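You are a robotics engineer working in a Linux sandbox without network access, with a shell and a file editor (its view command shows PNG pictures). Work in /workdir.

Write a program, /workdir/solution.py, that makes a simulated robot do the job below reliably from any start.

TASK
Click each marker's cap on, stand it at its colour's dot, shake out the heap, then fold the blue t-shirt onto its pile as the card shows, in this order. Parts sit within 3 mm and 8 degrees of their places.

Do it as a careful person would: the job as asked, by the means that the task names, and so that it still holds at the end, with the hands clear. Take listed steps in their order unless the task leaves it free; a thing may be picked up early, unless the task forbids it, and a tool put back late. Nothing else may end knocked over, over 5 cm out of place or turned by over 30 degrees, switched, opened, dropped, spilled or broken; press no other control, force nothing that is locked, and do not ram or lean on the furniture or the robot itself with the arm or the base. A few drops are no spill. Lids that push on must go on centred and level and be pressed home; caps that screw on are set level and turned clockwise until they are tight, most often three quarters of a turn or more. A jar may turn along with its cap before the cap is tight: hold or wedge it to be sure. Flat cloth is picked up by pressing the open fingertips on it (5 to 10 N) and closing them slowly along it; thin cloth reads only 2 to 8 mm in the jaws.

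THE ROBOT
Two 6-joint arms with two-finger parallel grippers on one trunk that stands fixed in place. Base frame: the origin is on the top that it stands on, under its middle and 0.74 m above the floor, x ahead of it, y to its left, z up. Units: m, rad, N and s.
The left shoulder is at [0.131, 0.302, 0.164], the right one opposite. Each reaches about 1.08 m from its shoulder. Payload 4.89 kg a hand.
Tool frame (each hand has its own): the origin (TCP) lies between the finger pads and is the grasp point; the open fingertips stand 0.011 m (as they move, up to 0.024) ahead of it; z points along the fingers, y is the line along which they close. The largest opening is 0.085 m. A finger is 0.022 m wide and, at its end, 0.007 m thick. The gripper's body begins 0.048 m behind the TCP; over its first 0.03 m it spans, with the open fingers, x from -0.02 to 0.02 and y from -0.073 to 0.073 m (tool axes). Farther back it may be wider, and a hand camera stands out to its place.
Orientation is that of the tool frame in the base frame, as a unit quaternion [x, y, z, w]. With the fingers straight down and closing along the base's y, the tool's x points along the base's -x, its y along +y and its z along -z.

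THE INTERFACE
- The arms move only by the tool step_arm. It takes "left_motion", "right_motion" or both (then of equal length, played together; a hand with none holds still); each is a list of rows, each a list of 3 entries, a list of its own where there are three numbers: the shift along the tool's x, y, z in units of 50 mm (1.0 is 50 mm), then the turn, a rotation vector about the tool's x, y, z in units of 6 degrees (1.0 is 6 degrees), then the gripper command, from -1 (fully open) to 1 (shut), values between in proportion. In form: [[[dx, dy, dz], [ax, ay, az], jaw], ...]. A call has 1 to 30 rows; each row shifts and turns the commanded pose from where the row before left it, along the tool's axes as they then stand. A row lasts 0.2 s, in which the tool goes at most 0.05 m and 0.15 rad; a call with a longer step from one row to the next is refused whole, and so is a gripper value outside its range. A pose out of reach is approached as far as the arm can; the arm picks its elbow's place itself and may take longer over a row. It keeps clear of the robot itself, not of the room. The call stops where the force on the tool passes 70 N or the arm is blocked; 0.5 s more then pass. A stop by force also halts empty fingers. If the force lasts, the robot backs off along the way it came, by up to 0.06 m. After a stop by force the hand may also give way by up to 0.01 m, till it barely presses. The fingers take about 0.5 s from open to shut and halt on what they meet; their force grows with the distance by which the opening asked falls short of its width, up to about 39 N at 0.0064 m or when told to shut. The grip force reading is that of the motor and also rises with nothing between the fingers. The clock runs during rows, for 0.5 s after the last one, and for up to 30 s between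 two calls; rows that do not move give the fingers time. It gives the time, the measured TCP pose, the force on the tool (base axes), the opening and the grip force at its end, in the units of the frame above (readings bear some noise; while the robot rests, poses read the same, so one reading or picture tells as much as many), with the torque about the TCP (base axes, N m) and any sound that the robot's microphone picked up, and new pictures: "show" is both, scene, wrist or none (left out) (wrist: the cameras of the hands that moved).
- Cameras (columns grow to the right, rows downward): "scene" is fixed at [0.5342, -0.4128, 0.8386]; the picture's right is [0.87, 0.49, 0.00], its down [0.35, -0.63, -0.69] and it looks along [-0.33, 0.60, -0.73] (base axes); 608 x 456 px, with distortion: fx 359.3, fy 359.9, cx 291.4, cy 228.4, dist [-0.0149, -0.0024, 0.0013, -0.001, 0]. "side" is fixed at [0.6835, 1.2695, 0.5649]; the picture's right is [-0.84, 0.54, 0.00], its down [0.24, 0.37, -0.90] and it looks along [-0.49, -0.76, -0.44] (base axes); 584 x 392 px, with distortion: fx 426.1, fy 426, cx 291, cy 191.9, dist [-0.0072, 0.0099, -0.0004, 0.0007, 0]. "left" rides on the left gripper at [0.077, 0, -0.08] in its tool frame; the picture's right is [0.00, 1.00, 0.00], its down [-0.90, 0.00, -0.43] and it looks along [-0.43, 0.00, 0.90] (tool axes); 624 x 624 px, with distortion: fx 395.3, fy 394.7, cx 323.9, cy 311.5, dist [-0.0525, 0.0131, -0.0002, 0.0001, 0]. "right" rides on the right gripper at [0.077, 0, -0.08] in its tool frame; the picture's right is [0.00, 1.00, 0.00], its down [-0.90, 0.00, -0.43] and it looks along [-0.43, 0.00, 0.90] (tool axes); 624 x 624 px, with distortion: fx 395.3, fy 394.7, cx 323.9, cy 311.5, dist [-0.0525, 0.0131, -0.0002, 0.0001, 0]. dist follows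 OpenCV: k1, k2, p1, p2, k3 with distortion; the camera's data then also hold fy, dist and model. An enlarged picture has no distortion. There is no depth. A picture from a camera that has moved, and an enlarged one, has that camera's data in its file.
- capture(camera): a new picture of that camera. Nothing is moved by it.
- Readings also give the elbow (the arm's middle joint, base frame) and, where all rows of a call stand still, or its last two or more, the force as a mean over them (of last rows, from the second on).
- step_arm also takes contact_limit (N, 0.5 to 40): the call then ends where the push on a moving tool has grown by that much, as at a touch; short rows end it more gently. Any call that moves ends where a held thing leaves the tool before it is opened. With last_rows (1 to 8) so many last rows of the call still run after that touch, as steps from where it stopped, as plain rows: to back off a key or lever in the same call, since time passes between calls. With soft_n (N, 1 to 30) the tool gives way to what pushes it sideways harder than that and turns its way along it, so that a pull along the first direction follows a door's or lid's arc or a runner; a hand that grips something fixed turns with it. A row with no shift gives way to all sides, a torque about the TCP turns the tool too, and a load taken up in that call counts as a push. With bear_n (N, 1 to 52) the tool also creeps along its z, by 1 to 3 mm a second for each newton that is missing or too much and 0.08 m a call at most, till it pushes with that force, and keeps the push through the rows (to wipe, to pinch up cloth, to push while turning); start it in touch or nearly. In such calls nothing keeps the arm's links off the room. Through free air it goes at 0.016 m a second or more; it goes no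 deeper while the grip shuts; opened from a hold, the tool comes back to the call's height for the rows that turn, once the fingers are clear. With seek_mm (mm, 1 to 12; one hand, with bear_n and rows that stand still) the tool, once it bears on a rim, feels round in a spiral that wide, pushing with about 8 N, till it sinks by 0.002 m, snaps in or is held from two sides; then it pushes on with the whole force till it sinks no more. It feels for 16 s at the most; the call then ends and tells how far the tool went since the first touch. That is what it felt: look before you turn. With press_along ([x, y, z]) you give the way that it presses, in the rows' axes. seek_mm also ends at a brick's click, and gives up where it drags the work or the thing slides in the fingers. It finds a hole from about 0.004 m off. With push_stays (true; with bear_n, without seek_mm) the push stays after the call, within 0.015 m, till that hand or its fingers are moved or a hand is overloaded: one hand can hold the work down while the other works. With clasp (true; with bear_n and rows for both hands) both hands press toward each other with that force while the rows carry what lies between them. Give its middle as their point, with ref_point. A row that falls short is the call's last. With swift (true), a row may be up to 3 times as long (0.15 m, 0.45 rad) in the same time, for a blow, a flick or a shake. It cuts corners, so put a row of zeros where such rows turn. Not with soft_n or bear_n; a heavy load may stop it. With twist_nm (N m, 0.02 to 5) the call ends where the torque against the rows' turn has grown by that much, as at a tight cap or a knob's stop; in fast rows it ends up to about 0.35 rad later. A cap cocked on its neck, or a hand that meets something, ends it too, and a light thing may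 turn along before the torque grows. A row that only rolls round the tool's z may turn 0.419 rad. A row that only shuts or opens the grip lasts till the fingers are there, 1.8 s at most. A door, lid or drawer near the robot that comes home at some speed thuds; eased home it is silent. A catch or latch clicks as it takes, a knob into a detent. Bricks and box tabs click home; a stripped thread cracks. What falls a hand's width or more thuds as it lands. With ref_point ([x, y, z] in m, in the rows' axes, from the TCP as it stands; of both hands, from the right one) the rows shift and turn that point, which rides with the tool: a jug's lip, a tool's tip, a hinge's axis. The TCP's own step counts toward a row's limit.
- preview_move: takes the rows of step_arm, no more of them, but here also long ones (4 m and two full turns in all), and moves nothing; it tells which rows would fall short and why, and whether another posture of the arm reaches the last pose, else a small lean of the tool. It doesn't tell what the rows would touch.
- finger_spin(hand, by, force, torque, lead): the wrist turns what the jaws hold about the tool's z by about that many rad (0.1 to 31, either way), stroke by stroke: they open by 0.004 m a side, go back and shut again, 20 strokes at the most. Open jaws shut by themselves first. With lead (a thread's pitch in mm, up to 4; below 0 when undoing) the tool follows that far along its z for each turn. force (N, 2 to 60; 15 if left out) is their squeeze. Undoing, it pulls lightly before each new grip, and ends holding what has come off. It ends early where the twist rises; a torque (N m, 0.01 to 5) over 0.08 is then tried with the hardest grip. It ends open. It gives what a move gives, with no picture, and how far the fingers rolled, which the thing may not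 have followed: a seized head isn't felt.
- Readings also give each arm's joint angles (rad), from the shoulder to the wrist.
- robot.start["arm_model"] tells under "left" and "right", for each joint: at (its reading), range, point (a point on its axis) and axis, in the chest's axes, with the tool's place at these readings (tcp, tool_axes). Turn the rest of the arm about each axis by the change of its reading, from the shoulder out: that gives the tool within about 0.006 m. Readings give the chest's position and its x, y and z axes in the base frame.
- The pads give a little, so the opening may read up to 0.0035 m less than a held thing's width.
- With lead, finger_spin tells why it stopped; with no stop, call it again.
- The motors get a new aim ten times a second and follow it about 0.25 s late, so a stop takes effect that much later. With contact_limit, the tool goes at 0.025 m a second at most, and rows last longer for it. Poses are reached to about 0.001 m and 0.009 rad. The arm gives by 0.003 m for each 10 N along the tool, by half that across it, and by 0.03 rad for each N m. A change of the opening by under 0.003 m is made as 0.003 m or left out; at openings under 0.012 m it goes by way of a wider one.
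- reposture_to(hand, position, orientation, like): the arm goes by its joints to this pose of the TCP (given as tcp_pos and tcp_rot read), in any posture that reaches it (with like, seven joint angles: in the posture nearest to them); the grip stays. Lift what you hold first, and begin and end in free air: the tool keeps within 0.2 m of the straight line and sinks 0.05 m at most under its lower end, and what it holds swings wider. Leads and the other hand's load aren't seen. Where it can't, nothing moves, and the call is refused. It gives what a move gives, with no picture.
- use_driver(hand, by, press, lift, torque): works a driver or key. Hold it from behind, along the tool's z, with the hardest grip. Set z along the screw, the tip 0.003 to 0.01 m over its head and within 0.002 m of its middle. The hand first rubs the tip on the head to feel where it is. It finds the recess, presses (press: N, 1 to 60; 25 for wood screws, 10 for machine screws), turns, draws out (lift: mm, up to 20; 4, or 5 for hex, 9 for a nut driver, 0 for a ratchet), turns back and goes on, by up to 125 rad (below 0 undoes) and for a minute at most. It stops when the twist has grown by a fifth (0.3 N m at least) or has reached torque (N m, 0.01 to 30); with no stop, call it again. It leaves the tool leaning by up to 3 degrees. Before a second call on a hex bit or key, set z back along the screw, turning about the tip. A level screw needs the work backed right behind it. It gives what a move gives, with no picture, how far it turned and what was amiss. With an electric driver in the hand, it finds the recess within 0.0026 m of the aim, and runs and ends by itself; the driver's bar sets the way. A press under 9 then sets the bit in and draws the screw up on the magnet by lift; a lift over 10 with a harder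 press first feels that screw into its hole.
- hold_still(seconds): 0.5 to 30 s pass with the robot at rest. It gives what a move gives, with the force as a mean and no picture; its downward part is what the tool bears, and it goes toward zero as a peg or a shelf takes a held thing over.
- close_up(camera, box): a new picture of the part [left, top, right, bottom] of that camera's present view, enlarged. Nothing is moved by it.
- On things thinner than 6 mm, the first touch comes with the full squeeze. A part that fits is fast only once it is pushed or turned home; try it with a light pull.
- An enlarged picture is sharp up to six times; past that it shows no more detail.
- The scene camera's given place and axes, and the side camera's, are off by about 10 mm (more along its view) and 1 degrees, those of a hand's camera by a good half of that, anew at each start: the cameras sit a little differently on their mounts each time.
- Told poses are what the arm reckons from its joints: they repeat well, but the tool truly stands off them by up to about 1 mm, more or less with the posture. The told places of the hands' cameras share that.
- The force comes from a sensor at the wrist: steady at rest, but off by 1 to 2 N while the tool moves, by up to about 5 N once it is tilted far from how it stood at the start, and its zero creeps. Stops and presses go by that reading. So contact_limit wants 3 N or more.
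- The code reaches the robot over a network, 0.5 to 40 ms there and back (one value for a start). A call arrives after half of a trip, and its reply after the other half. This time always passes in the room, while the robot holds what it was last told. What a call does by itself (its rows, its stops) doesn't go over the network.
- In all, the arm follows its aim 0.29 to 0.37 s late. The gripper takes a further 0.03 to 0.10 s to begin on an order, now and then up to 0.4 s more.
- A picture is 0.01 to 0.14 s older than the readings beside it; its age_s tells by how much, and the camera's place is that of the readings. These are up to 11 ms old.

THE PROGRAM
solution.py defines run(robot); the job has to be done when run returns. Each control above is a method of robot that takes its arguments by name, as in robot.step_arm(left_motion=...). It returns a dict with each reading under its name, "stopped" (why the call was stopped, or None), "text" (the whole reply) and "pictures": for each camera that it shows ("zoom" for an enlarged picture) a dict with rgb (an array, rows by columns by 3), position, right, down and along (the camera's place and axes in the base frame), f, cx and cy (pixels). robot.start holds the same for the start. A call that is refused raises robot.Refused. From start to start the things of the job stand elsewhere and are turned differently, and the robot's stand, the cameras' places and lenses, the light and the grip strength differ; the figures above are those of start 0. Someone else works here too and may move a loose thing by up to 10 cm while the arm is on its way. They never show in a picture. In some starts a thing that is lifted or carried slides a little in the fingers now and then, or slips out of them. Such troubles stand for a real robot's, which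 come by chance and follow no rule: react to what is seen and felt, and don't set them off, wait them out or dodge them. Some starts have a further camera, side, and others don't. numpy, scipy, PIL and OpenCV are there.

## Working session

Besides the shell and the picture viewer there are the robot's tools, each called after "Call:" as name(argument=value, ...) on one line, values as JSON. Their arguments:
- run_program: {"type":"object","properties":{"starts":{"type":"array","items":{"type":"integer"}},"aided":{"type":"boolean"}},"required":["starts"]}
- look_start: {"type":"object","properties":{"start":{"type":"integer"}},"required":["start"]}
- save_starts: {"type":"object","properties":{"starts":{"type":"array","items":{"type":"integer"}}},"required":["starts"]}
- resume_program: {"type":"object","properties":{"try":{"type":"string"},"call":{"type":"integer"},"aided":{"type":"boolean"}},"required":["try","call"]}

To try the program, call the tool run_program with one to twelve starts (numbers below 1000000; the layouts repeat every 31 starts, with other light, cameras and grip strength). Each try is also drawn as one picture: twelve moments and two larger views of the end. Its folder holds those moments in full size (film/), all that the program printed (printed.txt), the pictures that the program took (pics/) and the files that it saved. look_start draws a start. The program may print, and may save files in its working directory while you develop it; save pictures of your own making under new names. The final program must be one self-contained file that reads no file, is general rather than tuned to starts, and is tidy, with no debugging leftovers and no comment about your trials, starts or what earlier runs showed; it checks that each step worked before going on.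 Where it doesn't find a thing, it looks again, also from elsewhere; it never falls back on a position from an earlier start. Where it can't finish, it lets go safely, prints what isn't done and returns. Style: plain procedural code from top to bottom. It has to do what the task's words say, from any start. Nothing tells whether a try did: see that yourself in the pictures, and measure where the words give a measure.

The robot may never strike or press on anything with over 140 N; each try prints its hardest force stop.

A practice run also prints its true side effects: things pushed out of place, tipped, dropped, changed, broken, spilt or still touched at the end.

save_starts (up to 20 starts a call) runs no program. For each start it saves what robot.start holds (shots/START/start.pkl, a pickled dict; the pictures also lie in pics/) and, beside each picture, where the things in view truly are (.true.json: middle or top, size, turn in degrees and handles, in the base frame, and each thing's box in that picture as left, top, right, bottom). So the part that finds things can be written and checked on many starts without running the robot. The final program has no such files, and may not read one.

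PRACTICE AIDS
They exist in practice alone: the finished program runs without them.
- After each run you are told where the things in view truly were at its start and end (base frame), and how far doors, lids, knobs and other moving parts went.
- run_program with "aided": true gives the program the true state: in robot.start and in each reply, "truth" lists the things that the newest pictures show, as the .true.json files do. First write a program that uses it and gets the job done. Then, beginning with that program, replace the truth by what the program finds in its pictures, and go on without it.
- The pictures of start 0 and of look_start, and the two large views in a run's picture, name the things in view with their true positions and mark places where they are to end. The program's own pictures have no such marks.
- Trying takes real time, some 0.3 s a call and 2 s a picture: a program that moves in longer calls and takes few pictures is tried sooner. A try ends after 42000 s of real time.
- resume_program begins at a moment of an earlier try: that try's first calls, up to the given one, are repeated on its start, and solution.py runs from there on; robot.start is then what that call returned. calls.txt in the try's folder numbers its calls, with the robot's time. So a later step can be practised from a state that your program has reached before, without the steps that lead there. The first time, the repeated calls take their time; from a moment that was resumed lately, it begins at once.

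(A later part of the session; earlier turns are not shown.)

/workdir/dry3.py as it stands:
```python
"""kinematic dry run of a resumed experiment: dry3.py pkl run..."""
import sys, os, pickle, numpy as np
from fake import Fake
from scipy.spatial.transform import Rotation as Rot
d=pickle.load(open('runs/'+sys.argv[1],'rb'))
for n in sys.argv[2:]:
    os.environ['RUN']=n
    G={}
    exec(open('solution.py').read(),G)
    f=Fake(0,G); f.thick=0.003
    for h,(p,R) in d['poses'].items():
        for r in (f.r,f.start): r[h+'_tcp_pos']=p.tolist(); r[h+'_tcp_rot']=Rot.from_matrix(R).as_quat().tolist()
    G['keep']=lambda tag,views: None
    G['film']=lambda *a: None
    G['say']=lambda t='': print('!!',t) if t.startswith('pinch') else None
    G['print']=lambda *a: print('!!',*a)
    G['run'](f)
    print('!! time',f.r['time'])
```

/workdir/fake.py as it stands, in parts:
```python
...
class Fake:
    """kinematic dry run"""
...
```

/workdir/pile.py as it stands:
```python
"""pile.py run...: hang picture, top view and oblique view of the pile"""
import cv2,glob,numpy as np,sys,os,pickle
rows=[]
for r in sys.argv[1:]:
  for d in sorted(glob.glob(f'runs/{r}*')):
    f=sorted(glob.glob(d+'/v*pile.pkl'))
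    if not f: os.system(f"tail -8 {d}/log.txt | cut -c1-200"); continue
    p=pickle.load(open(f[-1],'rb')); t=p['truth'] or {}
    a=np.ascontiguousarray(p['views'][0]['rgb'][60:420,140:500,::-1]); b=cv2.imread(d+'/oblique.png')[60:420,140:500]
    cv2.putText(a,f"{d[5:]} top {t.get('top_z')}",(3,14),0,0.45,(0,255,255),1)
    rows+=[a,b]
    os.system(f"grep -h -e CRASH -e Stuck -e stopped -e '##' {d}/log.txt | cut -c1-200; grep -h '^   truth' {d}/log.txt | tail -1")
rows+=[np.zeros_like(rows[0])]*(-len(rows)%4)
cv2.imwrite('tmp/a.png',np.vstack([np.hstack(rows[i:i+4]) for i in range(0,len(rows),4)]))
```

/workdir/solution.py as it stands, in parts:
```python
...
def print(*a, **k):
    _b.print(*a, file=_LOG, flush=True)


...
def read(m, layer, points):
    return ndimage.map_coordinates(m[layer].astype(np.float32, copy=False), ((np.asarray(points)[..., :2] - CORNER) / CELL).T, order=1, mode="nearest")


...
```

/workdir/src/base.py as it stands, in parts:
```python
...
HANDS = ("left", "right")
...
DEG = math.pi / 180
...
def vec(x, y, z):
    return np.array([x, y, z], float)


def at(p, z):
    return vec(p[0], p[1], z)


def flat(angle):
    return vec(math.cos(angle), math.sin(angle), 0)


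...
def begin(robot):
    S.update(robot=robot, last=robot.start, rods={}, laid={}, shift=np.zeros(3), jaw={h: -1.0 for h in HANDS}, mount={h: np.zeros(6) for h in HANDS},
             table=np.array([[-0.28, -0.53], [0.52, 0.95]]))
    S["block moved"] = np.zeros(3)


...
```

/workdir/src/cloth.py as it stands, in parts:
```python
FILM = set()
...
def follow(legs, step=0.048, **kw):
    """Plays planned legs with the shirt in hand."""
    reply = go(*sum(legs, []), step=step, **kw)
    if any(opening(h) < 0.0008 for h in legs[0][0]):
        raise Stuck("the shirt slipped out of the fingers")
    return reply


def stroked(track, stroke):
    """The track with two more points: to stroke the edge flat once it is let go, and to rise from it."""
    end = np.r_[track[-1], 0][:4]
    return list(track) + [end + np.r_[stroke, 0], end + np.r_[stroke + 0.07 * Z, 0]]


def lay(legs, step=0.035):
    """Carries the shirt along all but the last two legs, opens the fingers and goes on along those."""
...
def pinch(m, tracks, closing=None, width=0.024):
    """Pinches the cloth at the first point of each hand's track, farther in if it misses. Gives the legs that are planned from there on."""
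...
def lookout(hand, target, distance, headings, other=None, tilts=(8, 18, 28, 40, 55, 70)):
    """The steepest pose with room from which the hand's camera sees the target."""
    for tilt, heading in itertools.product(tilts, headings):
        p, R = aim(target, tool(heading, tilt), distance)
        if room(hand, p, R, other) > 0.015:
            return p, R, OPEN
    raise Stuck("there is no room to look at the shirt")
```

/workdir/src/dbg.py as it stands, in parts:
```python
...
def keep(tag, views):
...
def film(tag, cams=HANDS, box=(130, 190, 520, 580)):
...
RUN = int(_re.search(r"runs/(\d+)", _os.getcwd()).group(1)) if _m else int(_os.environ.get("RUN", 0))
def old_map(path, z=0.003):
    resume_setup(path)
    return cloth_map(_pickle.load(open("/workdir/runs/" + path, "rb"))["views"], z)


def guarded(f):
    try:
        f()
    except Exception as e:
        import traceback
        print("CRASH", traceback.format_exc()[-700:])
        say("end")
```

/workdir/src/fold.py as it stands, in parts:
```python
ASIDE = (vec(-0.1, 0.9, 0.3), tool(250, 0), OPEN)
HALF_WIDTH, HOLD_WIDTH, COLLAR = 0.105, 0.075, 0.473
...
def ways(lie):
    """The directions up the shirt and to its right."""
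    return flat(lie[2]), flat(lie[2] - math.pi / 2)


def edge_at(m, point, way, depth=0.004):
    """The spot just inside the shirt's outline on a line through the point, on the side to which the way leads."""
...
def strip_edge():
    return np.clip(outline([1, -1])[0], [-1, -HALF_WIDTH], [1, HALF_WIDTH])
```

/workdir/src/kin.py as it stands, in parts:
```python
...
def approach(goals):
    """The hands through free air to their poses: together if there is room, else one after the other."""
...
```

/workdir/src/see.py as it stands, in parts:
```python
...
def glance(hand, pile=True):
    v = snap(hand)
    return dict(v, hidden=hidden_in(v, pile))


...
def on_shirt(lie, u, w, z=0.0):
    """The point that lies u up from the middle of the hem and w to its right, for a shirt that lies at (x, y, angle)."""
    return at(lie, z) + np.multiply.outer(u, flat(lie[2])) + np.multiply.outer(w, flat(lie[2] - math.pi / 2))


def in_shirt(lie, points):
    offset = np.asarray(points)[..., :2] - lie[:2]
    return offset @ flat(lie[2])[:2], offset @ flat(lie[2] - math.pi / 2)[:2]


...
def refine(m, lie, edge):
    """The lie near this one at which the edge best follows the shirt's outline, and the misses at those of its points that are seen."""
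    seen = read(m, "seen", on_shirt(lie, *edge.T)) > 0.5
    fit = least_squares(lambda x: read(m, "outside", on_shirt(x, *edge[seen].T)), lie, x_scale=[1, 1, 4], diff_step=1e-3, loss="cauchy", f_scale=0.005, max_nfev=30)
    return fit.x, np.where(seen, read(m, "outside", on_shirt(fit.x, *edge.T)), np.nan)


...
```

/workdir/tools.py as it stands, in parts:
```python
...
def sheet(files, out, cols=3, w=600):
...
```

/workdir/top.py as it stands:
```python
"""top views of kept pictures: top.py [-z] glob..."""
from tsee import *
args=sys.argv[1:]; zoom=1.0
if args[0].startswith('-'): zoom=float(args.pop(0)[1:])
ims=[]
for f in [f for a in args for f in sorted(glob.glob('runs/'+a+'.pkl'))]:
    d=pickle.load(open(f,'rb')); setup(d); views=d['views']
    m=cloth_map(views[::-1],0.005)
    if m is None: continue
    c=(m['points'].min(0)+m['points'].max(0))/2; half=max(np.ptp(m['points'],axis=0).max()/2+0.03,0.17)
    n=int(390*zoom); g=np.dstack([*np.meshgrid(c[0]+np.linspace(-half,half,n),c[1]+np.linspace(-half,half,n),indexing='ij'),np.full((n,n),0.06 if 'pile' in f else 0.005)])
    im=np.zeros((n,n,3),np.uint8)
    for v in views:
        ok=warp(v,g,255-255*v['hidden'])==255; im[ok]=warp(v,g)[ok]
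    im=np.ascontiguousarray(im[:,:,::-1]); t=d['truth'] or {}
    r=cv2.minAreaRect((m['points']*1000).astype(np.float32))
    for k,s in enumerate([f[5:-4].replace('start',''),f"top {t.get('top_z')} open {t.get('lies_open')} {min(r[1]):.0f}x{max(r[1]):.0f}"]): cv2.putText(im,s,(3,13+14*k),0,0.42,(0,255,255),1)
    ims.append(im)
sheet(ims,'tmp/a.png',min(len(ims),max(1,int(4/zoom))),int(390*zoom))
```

```bash
cd /workdir && cat fake.py tsee.py | head -90; cat > reach2.py <<'E'
import sys, os, numpy as np
from fake import Fake
np.set_printoptions(precision=3,suppress=True,linewidth=200)
for n in (0,2,4,13):
    os.environ['START']=str(n)
    G={}
    exec(open('solution.py').read(),G)
    f=Fake(n,G); G['print']=lambda *a: None
    G['begin'](f); G['park']=lambda h: None
    G['quick_setup'](); G['pretend_slid']()
    S=G['S']; print('layout',n,S['shift'])
    for y in np.array([0.44,0.48,0.52])+S['shift'][1]:
        row=[]
        for x in (0.2,0.24,0.28,0.32,0.36,0.40):
            o=G['options']('right',np.array([x,y,0.005]),G['LEANS'])
            ok=o['free']>0.012
            if not ok.any(): row.append('   --   '); continue
            l=o['lean'][ok]; k=np.abs(l[:,1])==np.abs(l[:,1]).min()
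            row.append(f"t{np.abs(l[:,1]).min():.0f} h{l[k][:,0].min():.0f}-{l[k][:,0].max():.0f}")
        print(f'  y {y:.2f}',row)
E
python reach2.py
```

```text
import pickle, json, glob, numpy as np, math
from scipy.spatial.transform import Rotation as Rot
class Fake:
    """kinematic dry run"""
    class Refused(Exception): pass
    def __init__(s,n=0,G=None):
        s.start=pickle.load(open(f'shots/{n}/start.pkl','rb')); s.G=G
        T={}
        for f in glob.glob(f'shots/{n}/pics/*.true.json'):
            for t in json.load(open(f))['things']: T[t['name']+str(t['centre'])]=t
        s.start['truth']=list(T.values())
        s.r=dict(s.start); s.n=0; s.hook=None; s.thick=0.0188
    def step_arm(s,left_motion=None,right_motion=None,swift=False,**kw):
        r=dict(s.r); s.n+=1; G=s.G
        M={h:m for h,m in (('left',left_motion),('right',right_motion)) if m}
        n=len(list(M.values())[0]); assert n<=30 and all(len(m)==n for m in M.values())
        P={h:np.array(r[h+'_tcp_pos'],float) for h in ('left','right')}; R={h:Rot.from_quat(r[h+'_tcp_rot']).as_matrix() for h in P}
        worst={}
        if kw.get('contact_limit')==3 and len(M)==2: n=min(n,14)
        for k in range(n):
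            for h in M:
                d,a,j=M[h][k]; m=3 if swift else 1
                assert np.linalg.norm(d)<=1.0001*m,(d,)
                assert np.linalg.norm(a)*math.radians(6)<=0.1501*m or (abs(a[0])+abs(a[1])<1e-6 and abs(a[2])*math.radians(6)<0.419),(a,)
                old=G['arm'](h,P[h],R[h])[0]
                P[h]=P[h]+R[h]@np.array(d)*0.05; R[h]=R[h]@Rot.from_rotvec(np.array(a)*math.radians(6)).as_matrix()
                if abs(G['arm'](h,P[h],R[h])[0]-old)>1: print('!! roll wrap',s.n,h,k)
                r[h+'_gripper_width']=max(s.thick,(1-j)/2*0.085)
            for h in M:
                o=G['OTHER'][h]
                for key,v in dict(gaps=G['gaps'](*G['arm'](h,P[h],R[h])[1:]),other=G['apart'](G['arm'](h,P[h],R[h])[2],G['arm'](o,P[o],R[o])[2])-0.01).items():
                    if v<worst.get((h,key),(0.004,))[0]: worst[(h,key)]=(round(float(v),3),k)
        for h in M:
            r[h+'_tcp_pos']=P[h].round(4).tolist(); r[h+'_tcp_rot']=Rot.from_matrix(R[h]).as_quat().tolist()
        if worst: print(f'!! call {s.n} ({n} rows) close',worst,{h:P[h].round(2).tolist() for h in M})
        r['time']=round(r['time']+0.2*n+0.5,1); r['stopped']='touch' if kw.get('contact_limit')==3 and len(M)==2 else None; r['text']='click'; s.r=r
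        return r
    def hold_still(s,seconds):
        s.r=dict(s.r); s.r['time']+=seconds; return s.r
    def capture(s,camera):
        camera=camera
        return dict(pictures={camera:s.start["pictures"]["left"]},truth=s.start['truth'],stopped=None)
    def close_up(s,camera,box):
        return dict(pictures={'zoom':s.start['pictures'][camera]},stopped=None)
import sys, pickle, numpy as np, time, glob, cv2
from tools import sheet
G={}
exec(''.join(open('src/'+f).read() for f in ['base.py','kin.py','cam.py','rods.py','markers.py','cloth.py','see.py']),G)
globals().update(G)
np.set_printoptions(precision=3,suppress=True,linewidth=200)
class R_: start=pickle.load(open('shots/0/start.pkl','rb'))
begin(R_)
def setup(d):
    S['shift']=d['shift']; S['table']=np.array([[-0.33,-0.63],[0.52,0.80]])+d['shift'][:2]
    S['last']=dict(S['last'])
    for h,(p,R) in d['poses'].items():
        S['last'][h+'_tcp_pos']=p; S['last'][h+'_tcp_rot']=Rot.from_matrix(R).as_quat()
def draw(m,marks=(),text='',box=None):
    im=np.ascontiguousarray(m['rgb'][:,:,::-1]); im[(np.abs(m['outside'])<0.0012)&m['seen']]=(255,255,255)
    for pts,col in marks:
        for p in np.reshape(pts,(-1,3)): cv2.circle(im,tuple(((p[:2]-CORNER)/CELL).round().astype(int)[::-1].tolist()),1,col,-1)
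    lo=((np.array(box or [-0.1,0.18])+[0,S['shift'][1]]-CORNER)/CELL).astype(int)
    im=im[lo[0]:lo[0]+360,lo[1]:lo[1]+340].copy()
    for k,t in enumerate(text.split('\n')): cv2.putText(im,t,(3,13+14*k),0,0.42,(0,255,255),1)
    return im
if __name__=='__main__':
    ims=[]
    for f in [f for a in sys.argv[1:] for f in sorted(glob.glob(a))]:
        d=pickle.load(open(f,'rb')); setup(d)
        views=d.get('views') or [dict(d['v'],hidden=hidden_in(d['v'],True))]
        t=time.time(); m=cloth_map(views,0.003); t1=time.time()
        if m is None: print(f,'none'); continue
        res=[(match(m,*side_piece(s)),s) for s in (1,-1)]
        (lie,miss),s=max(res,key=lambda r:agreement(r[0][1],0.008))
        e=outline([1,-1])[0]; l2,m2=refine(m,lie,e)
        txt=f"{f[5:].replace('start','')[:-4]} s{s} {[round(agreement(r[0][1],0.008),2) for r in res]}\nflat {agreement(m2,0.012):.2f} print {print_area(m)*1e4:.0f} ang {lie[2]/DEG:.0f}"
        print(txt.replace('\n',' '),f'{t1-t:.1f} {time.time()-t1:.1f}')
        ims.append(draw(m,[(on_shirt(lie,*e.T),(0,0,255))],txt))
    sheet(ims,'tmp/a.png',4,340)
layout 0 [0. 0. 0.]
  y 0.44 ['t45 h160-160', 't45 h120-160', 't30 h140-340', 't30 h100-340', 't15 h100-320', 't15 h80-320']
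  y 0.48 ['t58 h140-160', 't45 h140-160', 't30 h140-320', 't30 h120-320', 't30 h100-320', 't15 h80-260']
  y 0.52 ['t58 h140-140', 't45 h140-140', 't45 h120-140', 't30 h120-300', 't30 h100-300', 't30 h80-280']
layout 2 [0.05 0.05 0.  ]
  y 0.49 ['t58 h140-160', 't45 h140-140', 't30 h140-320', 't30 h120-320', 't30 h100-300', 't30 h80-300']
  y 0.53 ['t58 h140-140', 't45 h140-140', 't45 h120-140', 't30 h120-300', 't30 h100-280', 't30 h80-280']
  y 0.57 ['t58 h140-140', '   --   ', 't45 h120-120', 't45 h120-120', 't45 h100-100', 't45 h80-100']
layout 4 [0.  0.1 0. ]
  y 0.54 ['t58 h140-140', 't45 h140-140', 't45 h120-120', 't45 h100-120', 't30 h100-280', 't30 h80-260']
  y 0.58 ['   --   ', '   --   ', 't45 h120-120', '   --   ', 't45 h100-100', 't45 h80-80']
  y 0.62 ['   --   ', '   --   ', '   --   ', '   --   ', '   --   ', '   --   ']
layout 13 [ 0.  -0.1  0. ]
  y 0.34 ['t15 h40-300', 't15 h80-320', 't15 h80-340', 't15 h0-340', 't0 h0-340', 't0 h0-340']
  y 0.38 ['t45 h120-180', 't30 h120-340', 't30 h0-340', 't15 h0-340', 't15 h0-340', 't0 h0-340']
  y 0.42 ['t45 h140-180', 't45 h120-160', 't30 h120-340', 't15 h0-180', 't15 h100-340', 't0 h0-340']
```

```bash
cd /workdir && python top.py -1.0 '022_start2/v05*' '023*/v*' '024*/v*' '028*/v*'
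```

```text
(no output)
```

View /workdir/tmp/a.png

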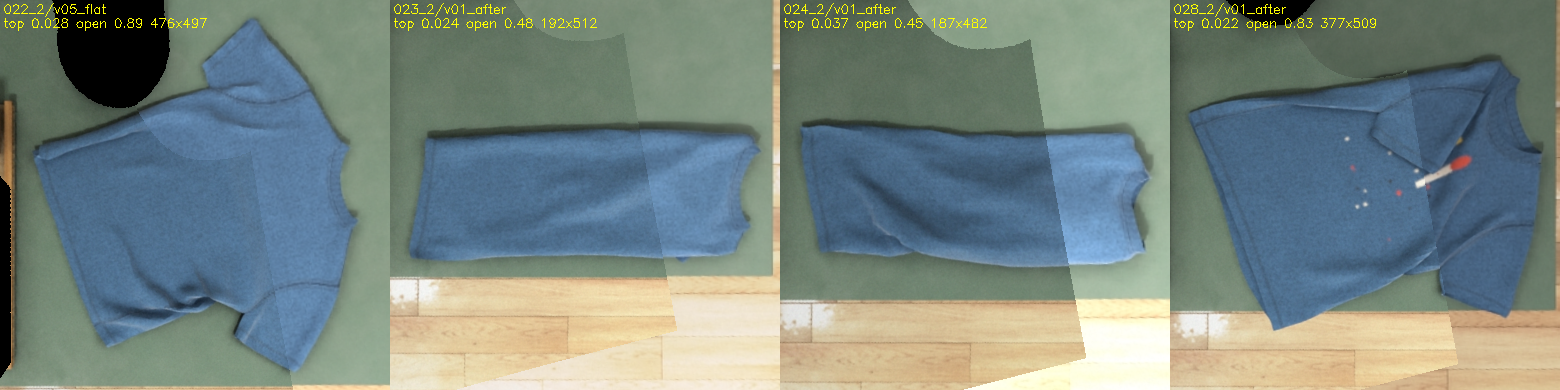

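```bash
cd /workdir && tail -2 runs/023_start2/calls.txt runs/024_start2/calls.txt | cut -c1-150; cat > src/e8.py <<'E'

VARS = {37: dict(src="023_start2/v01_after.pkl", film=HANDS, depth=0.008, width=0.032, along=False),
        38: dict(src="024_start2/v01_after.pkl", film=HANDS, depth=0.008, width=0.032, along=True)}
SCENE = [("scene", (230, 60, 530, 360))]


def look_at_pile():
    centre = vec(0.35, 0.081, 0.06) + S["shift"]
    approach({"left": ASIDE, "right": lookout("right", centre, 0.40, (120, 140, 100, 160), ASIDE)})
    views = [glance("right", False)]
    approach({"right": lookout("right", centre, 0.36, (100, 120, 80), ASIDE, (65, 55))})
    views.append(glance("right", False))
    keep("pile", views[:1])
    if _LOG:
        cv2.imwrite("oblique.png", views[1]["rgb"][:, :, ::-1])


def by_middle(m, lie):
    up, out = ways(lie)
    us = in_shirt(lie, m["points"])[0]
    middle = (np.percentile(us, 1) + np.percentile(us, 99)) / 2
    centre, tracks = vec(0.35, 0.081, 0.05) + S["shift"], {}
    spots = {h: edge_at(m, on_shirt(lie, middle, s * HALF_WIDTH), s * out, V["depth"]) for h, s in (("left", 1), ("right", -1))}
    span, mid = np.linalg.norm(spots["left"] - spots["right"]), (spots["left"] + spots["right"]) / 2
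    print(spots, span, us.min(), us.max())
    first = lie[2] / DEG - 90
    def both(c, angle):
        return {h: np.r_[c + s * span / 2 * flat(angle * DEG), angle - first] for h, s in (("left", 1), ("right", -1))}
    path = [both(at(mid, 0.1), first), both(at(mid - 0.04 * up, 0.27), first), both(vec(0.40, 0.3, 0.33), 45)]
    path += [both(centre + vec(x, 0, z), 90) for x, z in [(-0.125, 0.28), (-0.125, 0.245), (-0.09, 0.215), (0.02, 0.115), (0.112, 0.022)]]
    tracks = {h: [spots[h] + 0.001 * Z] + stroked([p[h] for p in path], 0.02 * X) for h in HANDS}
    legs = pinch(m, tracks, {"right": out, "left": up if V["along"] else out}, V["width"])
    follow(legs[:2], 0.035)
    film("up", SCENE)
    follow(legs[2:4], 0.035)
    film("hang", SCENE)
    lay(legs[4:], 0.025)


def run(robot):
    global V
    begin(robot)
    V = VARS[RUN]
    def job():
        m = old_map(V["src"], 0.005)
        FILM.update(V.get("film", ()))
        lie, miss = refine(m, np.array([0.43, 0.32, 1.57]), strip_edge())
        print(lie)
        by_middle(m, lie)
        look_at_pile()
    guarded(job)
E
./mk.sh base.py kin.py cam.py dbg.py rods.py markers.py cloth.py see.py fold.py e8.py; python dry3.py 023_start2/v01_after.pkl 37; python dry3.py 024_start2/v01_after.pkl 38
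```

```text
!! [0.433 0.325 1.575]
!! {'left': array([0.523, 0.563, 0.   ]), 'right': array([0.358, 0.563, 0.   ])} 0.16500000000000006 -0.01314159860250886 0.49955216360619076
!! pinch left [0.523 0.563 0.002] [70. -0.] right [0.358 0.563 0.002] [110.  45.] cost 16
!! time 35.3
!! [0.428 0.307 1.541]
!! {'left': array([0.501, 0.545, 0.   ]), 'right': array([0.344, 0.549, 0.   ])} 0.15700000000000006 0.00022929187238971826 0.48206597469732837
!! pinch left [0.501 0.544 0.002] [158.  -0.] right [0.344 0.549 0.002] [108.  45.] cost 15
!! time 28.6tail: option used in invalid context -- 2
```

```bash
cd /workdir && for r in 023 024; do tail -n1 runs/${r}_start2/calls.txt | cut -c1-150; done
```

```text
86 181.0 s capture
86 179.3 s capture
```

Call:
resume_program(try="023_start2", call=86, aided=true)

```text
start 2: the program ran to its end; ended at 222 s after 21 calls; force stops 0; side effects: none; picture: runs/037_start2/film.png
truly, at the start (base frame, m): red marker middle [0.39, -0.071, 0.017], turned 105.0 degrees; yellow marker middle [0.5, -0.071, 0.017], turned 105.0 degrees; green marker middle [0.335, -0.071, 0.017], turned 105.0 degrees; purple marker middle [0.445, -0.071, 0.017], turned 105.0 degrees; red marker cap middle [0.225, 0.04, 0.019], turned -49.0 degrees; yellow marker cap middle [0.143, 0.018, 0.019], turned 164.0 degrees; green marker cap middle [0.289, -0.096, 0.019], turned 138.0 degrees; purple marker cap middle [0.189, -0.084, 0.019], turned 59.0 degrees; blue t-shirt middle [0.11, 1.012, -0.005], its own corners (two of the hem, then the upper outer ends) [[0.102, 0.932, -0.038], [0.088, 1.009, -0.039], [0.21, 1.023, -0.039], [0.034, 0.956, -0.037]], the middle of its top edge [0.168, 1.102, -0.038], 17% lying open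; folded blue t-shirt middle [0.4, 0.131, 0.04], turned 91.0 degrees; folded blue t-shirt middle [0.392, 0.126, 0.019], turned 89.0 degrees; class board middle [0.335, 0.048, 0.011], turned 90.0 degrees; marker block middle [0.177, 0.158, 0.029], turned 90.0 degrees
truly, at the end (base frame, m): red marker middle [0.39, -0.071, 0.017], turned 103.0 degrees; yellow marker middle [0.5, -0.071, 0.017], turned 103.0 degrees; green marker middle [0.335, -0.071, 0.017], turned 34.0 degrees; purple marker middle [0.445, -0.071, 0.017], turned 103.0 degrees; red marker cap middle [0.224, 0.038, 0.019], turned -139.0 degrees; yellow marker cap middle [0.143, 0.021, 0.018], turned 102.0 degrees; green marker cap middle [0.29, -0.094, 0.019], turned 50.0 degrees; purple marker cap middle [0.188, -0.082, 0.019], turned 138.0 degrees; blue t-shirt middle [0.427, 0.116, 0.058], its own corners (two of the hem, then the upper outer ends) [[0.376, 0.225, 0.054], [0.357, 0.117, 0.052], [0.33, 0.057, 0.051], [0.387, 0.248, 0.034]], the middle of its top edge [0.301, 0.109, 0.052], 35% lying open; class board middle [0.335, 0.048, 0.011], turned 90.0 degrees; folded blue t-shirt middle [0.4, 0.131, 0.04], turned 91.0 degrees; folded blue t-shirt middle [0.392, 0.126, 0.019], turned 89.0 degrees; marker block middle [0.177, 0.158, 0.029], turned 90.0 degrees
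```

Call:
resume_program(try="024_start2", call=86, aided=true)

```text
start 2: the program ran to its end; ended at 214 s after 20 calls; force stops 0; side effects: none; picture: runs/038_start2/film.png
truly, at the start (base frame, m): red marker middle [0.39, -0.071, 0.017], turned 105.0 degrees; yellow marker middle [0.5, -0.071, 0.017], turned 105.0 degrees; green marker middle [0.335, -0.071, 0.017], turned 105.0 degrees; purple marker middle [0.445, -0.071, 0.017], turned 105.0 degrees; red marker cap middle [0.225, 0.04, 0.019], turned -49.0 degrees; yellow marker cap middle [0.143, 0.018, 0.019], turned 164.0 degrees; green marker cap middle [0.289, -0.096, 0.019], turned 138.0 degrees; purple marker cap middle [0.189, -0.084, 0.019], turned 59.0 degrees; blue t-shirt middle [0.11, 1.012, -0.005], its own corners (two of the hem, then the upper outer ends) [[0.102, 0.932, -0.038], [0.088, 1.009, -0.039], [0.21, 1.023, -0.039], [0.034, 0.956, -0.037]], the middle of its top edge [0.168, 1.102, -0.038], 17% lying open; folded blue t-shirt middle [0.4, 0.131, 0.04], turned 91.0 degrees; folded blue t-shirt middle [0.392, 0.126, 0.019], turned 89.0 degrees; class board middle [0.335, 0.048, 0.011], turned 90.0 degrees; marker block middle [0.177, 0.158, 0.029], turned 90.0 degrees
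truly, at the end (base frame, m): red marker middle [0.39, -0.071, 0.017], turned 104.0 degrees; yellow marker middle [0.5, -0.071, 0.017], turned 104.0 degrees; green marker middle [0.335, -0.071, 0.017], turned 104.0 degrees; purple marker middle [0.445, -0.071, 0.017], turned 104.0 degrees; red marker cap middle [0.224, 0.038, 0.019], turned -139.0 degrees; yellow marker cap middle [0.143, 0.021, 0.018], turned 102.0 degrees; green marker cap middle [0.29, -0.094, 0.019], turned 50.0 degrees; purple marker cap middle [0.188, -0.082, 0.019], turned 138.0 degrees; blue t-shirt middle [0.386, 0.134, 0.064], its own corners (two of the hem, then the upper outer ends) [[0.323, 0.217, 0.058], [0.354, 0.069, 0.052], [0.344, 0.061, 0.051], [0.332, 0.213, 0.064]], the middle of its top edge [0.304, 0.13, 0.066], 36% lying open; class board middle [0.335, 0.048, 0.011], turned 90.0 degrees; folded blue t-shirt middle [0.4, 0.131, 0.04], turned 91.0 degrees; folded blue t-shirt middle [0.392, 0.126, 0.019], turned 89.0 degrees; marker block middle [0.177, 0.158, 0.029], turned 90.0 degrees
```

```bash
cd /workdir && grep -h pinch runs/03[78]_start2/log.txt | cut -c1-250; python pile.py 037 038; python - <<'E'
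import cv2,numpy as np
a=[cv2.imread('/workdir/tmp/a.png')]+[cv2.imread(f'/workdir/runs/{r}_start2/sheet.png') for r in ('037','038')]
w=max(x.shape[1] for x in a); cv2.imwrite('/workdir/tmp/a.png',np.vstack([np.pad(x,((0,0),(0,w-x.shape[1]),(0,0))) for x in a]))
E
```

```text
[pinch left [0.522 0.565 0.004] [70.  0.] right [0.36  0.563 0.004] [110.  45.] cost 16] t=194.9 wall=34 | l [0.522, 0.565, 0.028] F[-3.0, 1.9, 13.4] w0.0041 | r [0.363, 0.554, 0.028] F[-0.6, 0.3, 5.4] w0.0030
[pinch left [0.501 0.544 0.004] [158.   0.] right [0.344 0.549 0.003] [108.  45.] cost 15] t=191.1 wall=192 | l [0.501, 0.544, 0.028] F[-0.4, -2.8, 13.5] w0.0037 | r [0.347, 0.541, 0.027] F[-1.2, 1.4, 2.7] w0.0022
   truth pile {'corners': [[0.542, 0.048, 0.072], [0.538, 0.229, 0.031], [0.322, 0.236, 0.054], [0.313, -0.023, 0.029]], 'top_z': 0.087, 'own_corners': [[0.376, 0.225, 0.054], [0.357, 0.117, 0.052], [0.33, 0.057, 0.051], [0.387, 0.248, 0.034]], 'lies_open': 0.35, 'neck': [0.301, 0.109, 0.052]}
   truth pile {'corners': [[0.547, 0.045, 0.051], [0.51, 0.222, 0.06], [0.284, 0.262, 0.03], [0.292, 0.016, 0.041]], 'top_z': 0.099, 'own_corners': [[0.323, 0.217, 0.058], [0.354, 0.069, 0.052], [0.344, 0.061, 0.051], [0.332, 0.213, 0.064]], 'lies_open': 0.36, 'neck': [0.304, 0.13, 0.066]}
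```

View /workdir/tmp/a.png

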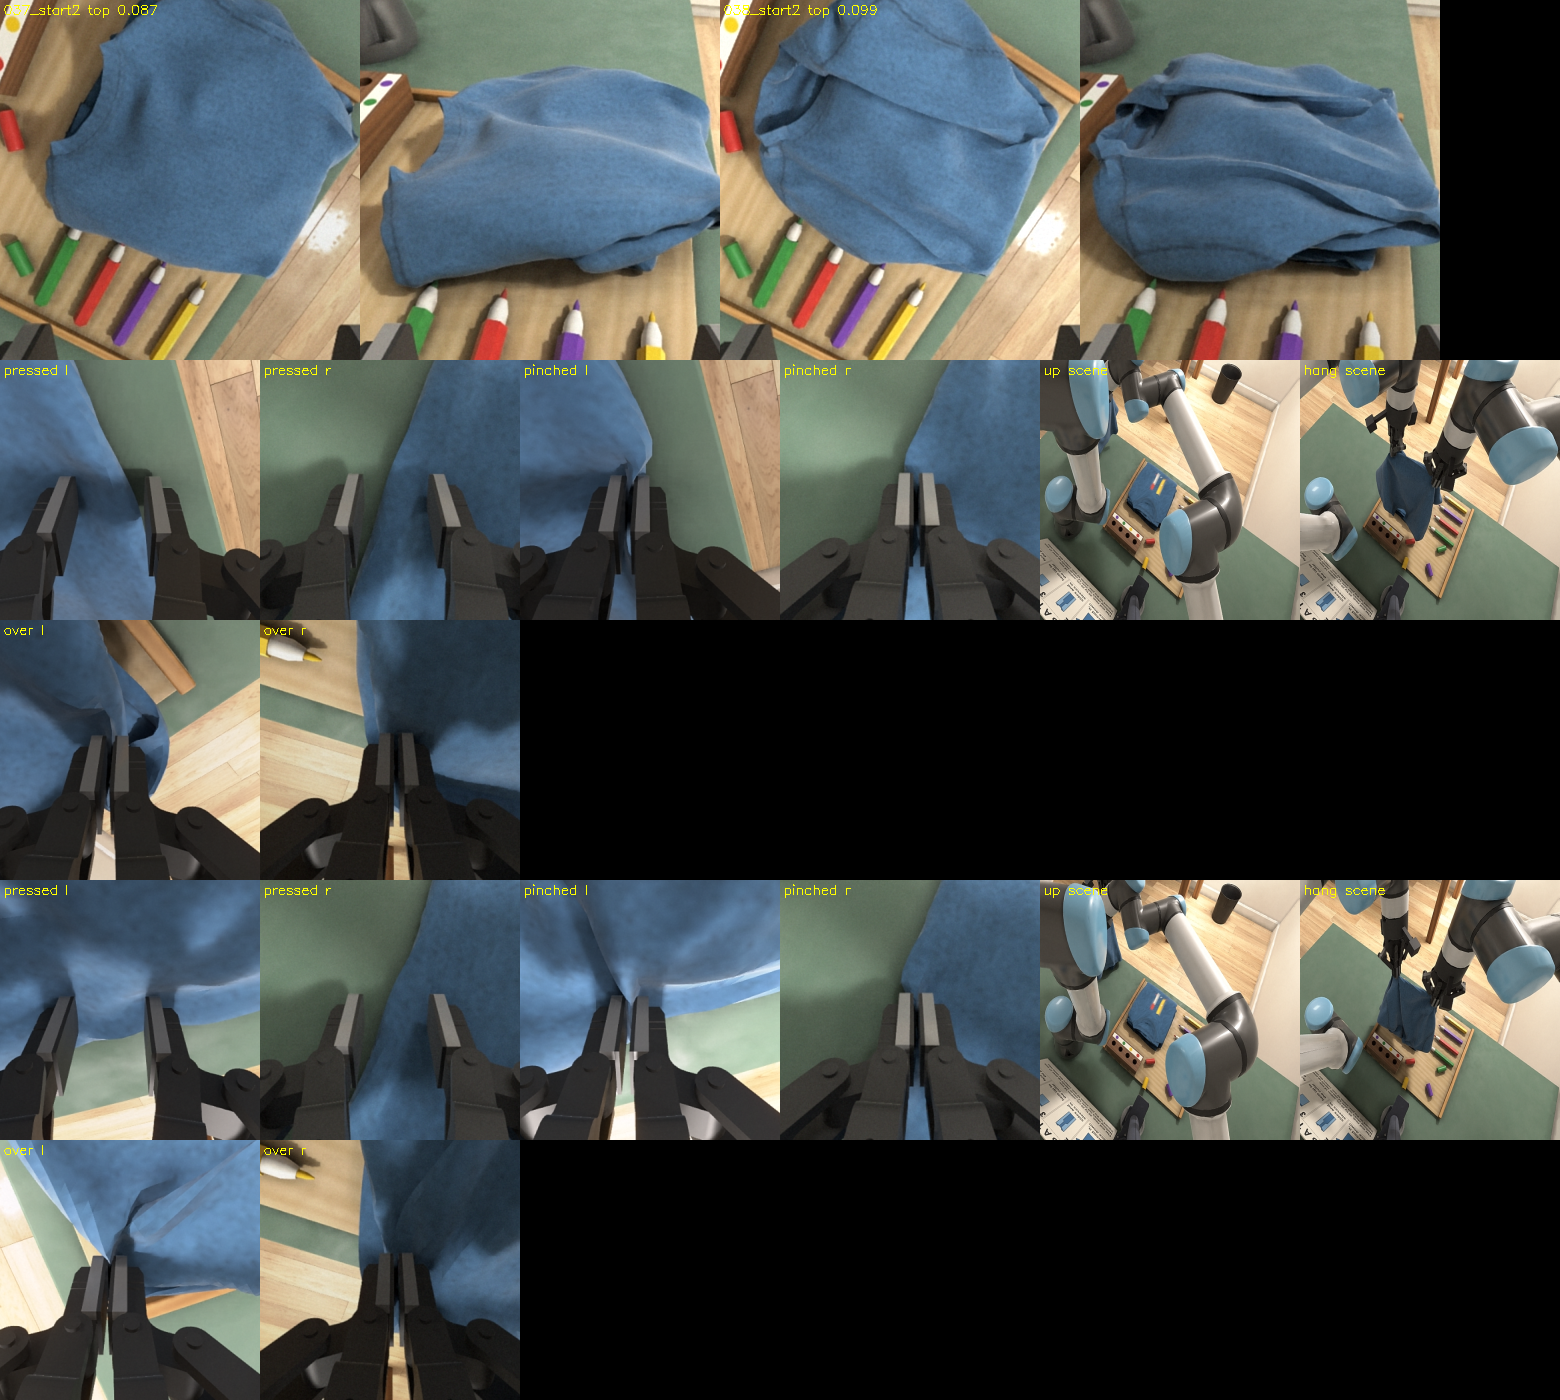

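```bash
cd /workdir && grep -h "truth after\|pinch\|dragged" runs/032_start2/log.txt runs/034_start2/log.txt | cut -c1-330; python top.py -1.3 '031*/v*' '032*/v02*' '033*/v*'
```

```text
[pinch right [0.295 0.304 0.002] [128.  15.] left [0.474 0.362 0.003] [189.  15.] cost 12] t=215.9 wall=199 | l [0.469, 0.361, 0.028] F[0.1, 3.2, 13.7] w0.0000 | r [0.292, 0.308, 0.028] F[0.5, 1.0, 9.2] w0.0019
[pinch left [0.471 0.366 0.003] [188.  15.] cost 12] t=219.1 wall=250 | l [0.466, 0.365, 0.028] F[-2.0, 5.6, 23.2] w0.0059 | r [0.292, 0.308, 0.028] F[0.4, 0.7, 9.1] w0.0019
[dragged] t=224.4 wall=359 | l [0.475, 0.31, 0.208] F[0.2, -0.1, -0.3] w0.0015 | r [0.294, 0.289, 0.211] F[-0.9, -1.1, -0.3] w0.0015
   truth dragged {'corners': [[0.53, 0.235, 0.062], [0.512, 0.501, 0.01], [0.294, 0.474, 0.007], [0.304, 0.208, 0.075]], 'top_z': 0.192, 'own_corners': [[0.299, 0.282, 0.187], [0.421, 0.322, 0.12], [0.397, 0.432, 0.021], [0.432, 0.359, 0.016]], 'lies_open': 0.37, 'neck': [0.385, 0.495, 0.002]}
dragged [0.434 0.002 1.715] [0.457 0.031 1.659] 0.55
   truth after {'corners': [[0.535, 0.286, 0.017], [0.509, 0.509, 0.008], [0.292, 0.474, 0.003], [0.309, 0.269, 0.011]], 'top_z': 0.045, 'own_corners': [[0.327, 0.5, 0.012], [0.452, 0.444, 0.021], [0.395, 0.44, 0.009], [0.435, 0.368, 0.014]], 'lies_open': 0.31, 'neck': [0.381, 0.497, 0.002]}
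[pinch left [0.299 0.459 0.005] [275.  15.] right [0.518 0.478 0.005] [255. -30.] cost 7] t=250.3 wall=67 | l [0.299, 0.454, 0.03] F[2.3, 1.8, 6.8] w0.0044 | r [0.517, 0.476, 0.031] F[-3.9, 0.4, 10.0] w0.0022
```

View /workdir/tmp/a.png

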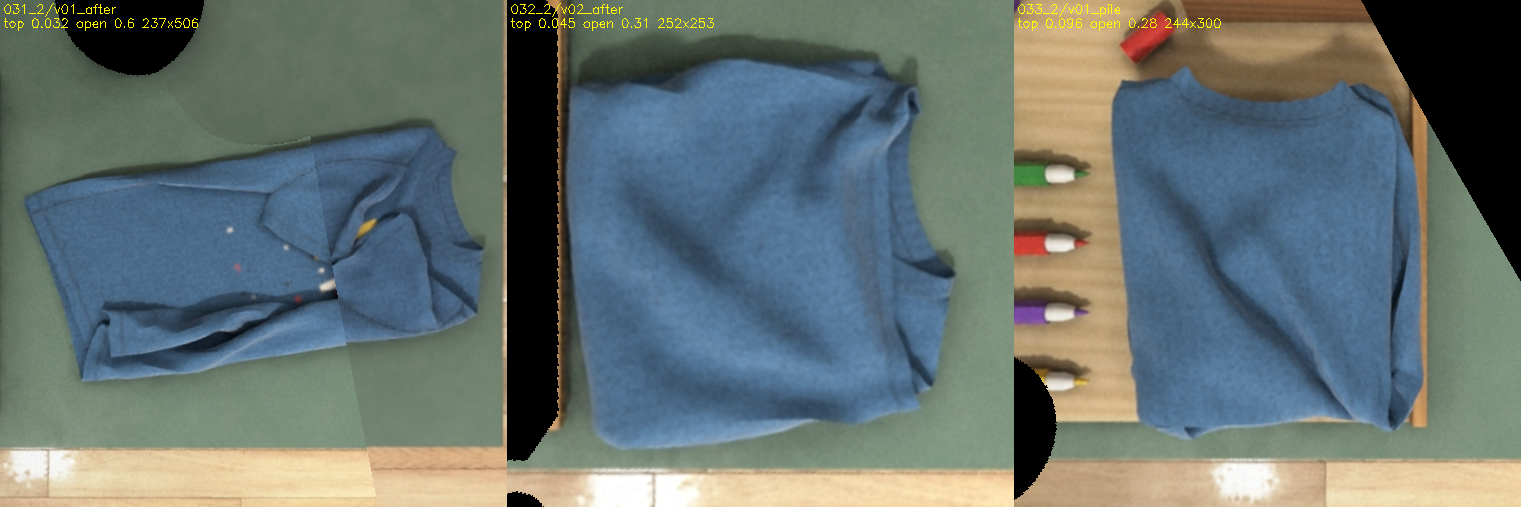

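```bash
cd /workdir && cat > src/e9.py <<'E'

SRC = "032_start2/v02_after.pkl"
VARS = {39: dict(kind="end", film=HANDS), 40: dict(kind="side", side=-1), 41: dict(kind="side", side=1)}
SCENE = [("scene", (230, 60, 530, 360))]


def look_at_pile():
    centre = vec(0.35, 0.081, 0.06) + S["shift"]
    approach({"left": ASIDE, "right": lookout("right", centre, 0.40, (120, 140, 100, 160), ASIDE)})
    views = [glance("right", False)]
    approach({"right": lookout("right", centre, 0.36, (100, 120, 80), ASIDE, (65, 55))})
    views.append(glance("right", False))
    keep("pile", views[:1])
    if _LOG:
        cv2.imwrite("oblique.png", views[1]["rgb"][:, :, ::-1])


def by_side(m, lie, side):
    up, out = ways(lie)
    us = in_shirt(lie, m["points"])[0]
    centre, tracks = vec(0.35, 0.081, 0.05) + S["shift"], {}
    spots = {h: edge_at(m, on_shirt(lie, u, side * HALF_WIDTH), side * out, 0.008) for h, u in (("left", us.max() - 0.05), ("right", us.min() + 0.025))}
    span = np.linalg.norm(spots["left"] - spots["right"])
    turn = 180 - lie[2] / DEG
    for (h, spot), s, x in zip(spots.items(), (1, -1), (-0.122 + 0.045, -0.122 + 0.045 + span)):
        tracks[h] = [spot + 0.002 * Z, at(spot - 0.07 * side * out, 0.14), at(spot - 0.10 * side * out, 0.3)]
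        tracks[h] += [np.r_[vec(0.44, 0.27 if side < 0 else 0.34, 0.32) + s * span / 2 * flat(lie[2] + turn * DEG / 2), turn / 2]]
        tracks[h] += stroked([np.r_[centre + vec(x, -side * y, z), turn] for y, z in [(-0.15, 0.27), (-0.15, 0.22), (-0.08, 0.195), (0.01, 0.115), (0.097, 0.022)]], -0.02 * side * Y)
    legs = pinch(m, tracks, {h: out for h in HANDS}, 0.034)
    follow(legs[:4], 0.035)
    film("hang", SCENE)
    lay(legs[4:], 0.025)


def by_end(m, lie):
    up, out = ways(lie)
    us, ws = in_shirt(lie, m["points"])
    band = ws[np.abs(us - (us.max() - 0.045)) < 0.005]
    centre, tracks = vec(0.35, 0.081, 0.05) + S["shift"], {}
    spots = {h: edge_at(m, on_shirt(lie, us.max() - 0.02, w), up, 0.012) for h, w in (("left", band.min() + 0.03), ("right", band.max() - 0.02))}
    span = np.linalg.norm(spots["left"] - spots["right"])
    print(spots, span)
    turn = -lie[2] / DEG
    for (h, spot), s in zip(spots.items(), (1, -1)):
        tracks[h] = [spot + 0.001 * Z, at(spot - 0.07 * up, 0.14), at(spot - 0.13 * up, 0.3)]
        tracks[h] += [np.r_[vec(0.48, 0.25, 0.32) + s * span / 2 * flat(lie[2] + math.pi / 2 + turn * DEG / 2), turn / 2]]
        tracks[h] += stroked([np.r_[centre + vec(x, s * span / 2, z), turn] for x, z in [(0.165, 0.28), (0.165, 0.225), (0.09, 0.205), (-0.005, 0.12), (-0.098, 0.022)]], -0.02 * X)
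    legs = pinch(m, tracks, {h: up for h in HANDS}, 0.04)
    follow(legs[:4], 0.035)
    film("hang", SCENE)
    lay(legs[4:], 0.025)


def run(robot):
    global V
    begin(robot)
    V = VARS[RUN]
    def job():
        m = old_map(SRC, 0.01)
        FILM.update(V.get("film", ()))
        lie = np.array([0.457, 0.031, 1.659])
        by_end(m, lie) if V["kind"] == "end" else by_side(m, lie, V["side"])
        look_at_pile()
    guarded(job)
E
./mk.sh base.py kin.py cam.py dbg.py rods.py markers.py cloth.py see.py fold.py e9.py; python dry3.py 032_start2/v02_after.pkl 39 40 41
```

```text
!! {'left': array([0.32 , 0.485, 0.   ]), 'right': array([0.502, 0.496, 0.   ])} 0.18292825047660247
!! pinch left [0.32  0.485 0.002] [185.  -0.] right [0.502 0.496 0.002] [225. -30.] cost 11
!! time 36.3
!! pinch left [0.3   0.458 0.003] [115.  15.] right [0.317 0.283 0.003] [275. -15.] cost 7
!! time 43.3
!! pinch left [0.517 0.477 0.003] [95. -0.] right [0.542 0.303 0.003] [255.   0.] cost 7
!! time 33.7
```

Call:
resume_program(try="032_start2", call=110, aided=true)

```text
start 2: the program ran to its end; ended at 279 s after 20 calls; force stops 0; side effects: none; picture: runs/039_start2/film.png
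truly, at the start (base frame, m): red marker middle [0.39, -0.071, 0.017], turned 105.0 degrees; yellow marker middle [0.5, -0.071, 0.017], turned 105.0 degrees; green marker middle [0.335, -0.071, 0.017], turned 105.0 degrees; purple marker middle [0.445, -0.071, 0.017], turned 105.0 degrees; red marker cap middle [0.225, 0.04, 0.019], turned -49.0 degrees; yellow marker cap middle [0.143, 0.018, 0.019], turned 164.0 degrees; green marker cap middle [0.289, -0.096, 0.019], turned 138.0 degrees; purple marker cap middle [0.189, -0.084, 0.019], turned 59.0 degrees; blue t-shirt middle [0.11, 1.012, -0.005], its own corners (two of the hem, then the upper outer ends) [[0.102, 0.932, -0.038], [0.088, 1.009, -0.039], [0.21, 1.023, -0.039], [0.034, 0.956, -0.037]], the middle of its top edge [0.168, 1.102, -0.038], 17% lying open; folded blue t-shirt middle [0.4, 0.131, 0.04], turned 91.0 degrees; folded blue t-shirt middle [0.392, 0.126, 0.019], turned 89.0 degrees; class board middle [0.335, 0.048, 0.011], turned 90.0 degrees; marker block middle [0.177, 0.158, 0.029], turned 90.0 degrees
truly, at the end (base frame, m): red marker middle [0.39, -0.071, 0.017], turned 104.0 degrees; yellow marker middle [0.5, -0.071, 0.017], turned 104.0 degrees; green marker middle [0.335, -0.071, 0.017], turned 104.0 degrees; purple marker middle [0.445, -0.071, 0.017], turned 104.0 degrees; red marker cap middle [0.227, 0.041, 0.019], turned 41.0 degrees; yellow marker cap middle [0.143, 0.021, 0.018], turned 102.0 degrees; green marker cap middle [0.29, -0.094, 0.019], turned 50.0 degrees; purple marker cap middle [0.188, -0.082, 0.019], turned 138.0 degrees; blue t-shirt middle [0.404, 0.102, 0.069], its own corners (two of the hem, then the upper outer ends) [[0.276, 0.222, 0.049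], [0.305, 0.111, 0.077], [0.338, 0.156, 0.067], [0.425, 0.122, 0.067]], the middle of its top edge [0.389, 0.023, 0.087], 30% lying open; class board middle [0.335, 0.048, 0.011], turned 90.0 degrees; folded blue t-shirt middle [0.4, 0.131, 0.04], turned 91.0 degrees; folded blue t-shirt middle [0.392, 0.126, 0.019], turned 89.0 degrees; marker block middle [0.177, 0.158, 0.029], turned 90.0 degrees
```

Call:
resume_program(try="032_start2", call=110, aided=true)

```text
start 2: the program ran to its end; ended at 288 s after 16 calls; force stops 0; side effects: none; picture: runs/040_start2/film.png
truly, at the start (base frame, m): red marker middle [0.39, -0.071, 0.017], turned 105.0 degrees; yellow marker middle [0.5, -0.071, 0.017], turned 105.0 degrees; green marker middle [0.335, -0.071, 0.017], turned 105.0 degrees; purple marker middle [0.445, -0.071, 0.017], turned 105.0 degrees; red marker cap middle [0.225, 0.04, 0.019], turned -49.0 degrees; yellow marker cap middle [0.143, 0.018, 0.019], turned 164.0 degrees; green marker cap middle [0.289, -0.096, 0.019], turned 138.0 degrees; purple marker cap middle [0.189, -0.084, 0.019], turned 59.0 degrees; blue t-shirt middle [0.11, 1.012, -0.005], its own corners (two of the hem, then the upper outer ends) [[0.102, 0.932, -0.038], [0.088, 1.009, -0.039], [0.21, 1.023, -0.039], [0.034, 0.956, -0.037]], the middle of its top edge [0.168, 1.102, -0.038], 17% lying open; folded blue t-shirt middle [0.4, 0.131, 0.04], turned 91.0 degrees; folded blue t-shirt middle [0.392, 0.126, 0.019], turned 89.0 degrees; class board middle [0.335, 0.048, 0.011], turned 90.0 degrees; marker block middle [0.177, 0.158, 0.029], turned 90.0 degrees
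truly, at the end (base frame, m): red marker middle [0.39, -0.071, 0.017], turned 104.0 degrees; yellow marker middle [0.5, -0.071, 0.017], turned 104.0 degrees; green marker middle [0.335, -0.071, 0.017], turned 104.0 degrees; purple marker middle [0.445, -0.071, 0.017], turned 104.0 degrees; red marker cap middle [0.227, 0.041, 0.019], turned 41.0 degrees; yellow marker cap middle [0.143, 0.021, 0.018], turned 102.0 degrees; green marker cap middle [0.29, -0.094, 0.019], turned 50.0 degrees; purple marker cap middle [0.188, -0.082, 0.019], turned 138.0 degrees; blue t-shirt middle [0.411, 0.129, 0.062], its own corners (two of the hem, then the upper outer ends) [[0.294, 0.239, 0.035], [0.344, 0.11, 0.059], [0.342, 0.142, 0.052], [0.406, 0.117, 0.068]], the middle of its top edge [0.296, 0.157, 0.054], 31% lying open; class board middle [0.335, 0.048, 0.011], turned 90.0 degrees; folded blue t-shirt middle [0.4, 0.131, 0.04], turned 91.0 degrees; folded blue t-shirt middle [0.392, 0.126, 0.019], turned 89.0 degrees; marker block middle [0.177, 0.158, 0.029], turned 90.0 degrees
```

Call:
resume_program(try="032_start2", call=110, aided=true)

```text
start 2: the program ran to its end; ended at 254 s after 7 calls; force stops 0; side effects: class tee is still touched; picture: runs/041_start2/film.png
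truly, at the start (base frame, m): red marker middle [0.39, -0.071, 0.017], turned 105.0 degrees; yellow marker middle [0.5, -0.071, 0.017], turned 105.0 degrees; green marker middle [0.335, -0.071, 0.017], turned 105.0 degrees; purple marker middle [0.445, -0.071, 0.017], turned 105.0 degrees; red marker cap middle [0.225, 0.04, 0.019], turned -49.0 degrees; yellow marker cap middle [0.143, 0.018, 0.019], turned 164.0 degrees; green marker cap middle [0.289, -0.096, 0.019], turned 138.0 degrees; purple marker cap middle [0.189, -0.084, 0.019], turned 59.0 degrees; blue t-shirt middle [0.11, 1.012, -0.005], its own corners (two of the hem, then the upper outer ends) [[0.102, 0.932, -0.038], [0.088, 1.009, -0.039], [0.21, 1.023, -0.039], [0.034, 0.956, -0.037]], the middle of its top edge [0.168, 1.102, -0.038], 17% lying open; folded blue t-shirt middle [0.4, 0.131, 0.04], turned 91.0 degrees; folded blue t-shirt middle [0.392, 0.126, 0.019], turned 89.0 degrees; class board middle [0.335, 0.048, 0.011], turned 90.0 degrees; marker block middle [0.177, 0.158, 0.029], turned 90.0 degrees
truly, at the end (base frame, m): red marker middle [0.39, -0.071, 0.017], turned 104.0 degrees; yellow marker middle [0.5, -0.071, 0.017], turned 104.0 degrees; green marker middle [0.335, -0.071, 0.017], turned 104.0 degrees; purple marker middle [0.445, -0.071, 0.017], turned 104.0 degrees; red marker cap middle [0.227, 0.041, 0.019], turned 41.0 degrees; yellow marker cap middle [0.143, 0.021, 0.018], turned 102.0 degrees; green marker cap middle [0.29, -0.094, 0.019], turned 50.0 degrees; purple marker cap middle [0.188, -0.082, 0.019], turned 138.0 degrees; blue t-shirt middle [0.432, 0.381, 0.012], its own corners (two of the hem, then the upper outer ends) [[0.338, 0.503, 0.008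], [0.467, 0.449, 0.019], [0.41, 0.446, 0.009], [0.446, 0.372, 0.014]], the middle of its top edge [0.394, 0.499, 0.002], 29% lying open; folded blue t-shirt middle [0.4, 0.131, 0.04], turned 91.0 degrees; folded blue t-shirt middle [0.392, 0.126, 0.019], turned 89.0 degrees; class board middle [0.335, 0.048, 0.011], turned 90.0 degrees; marker block middle [0.177, 0.158, 0.029], turned 90.0 degrees
```

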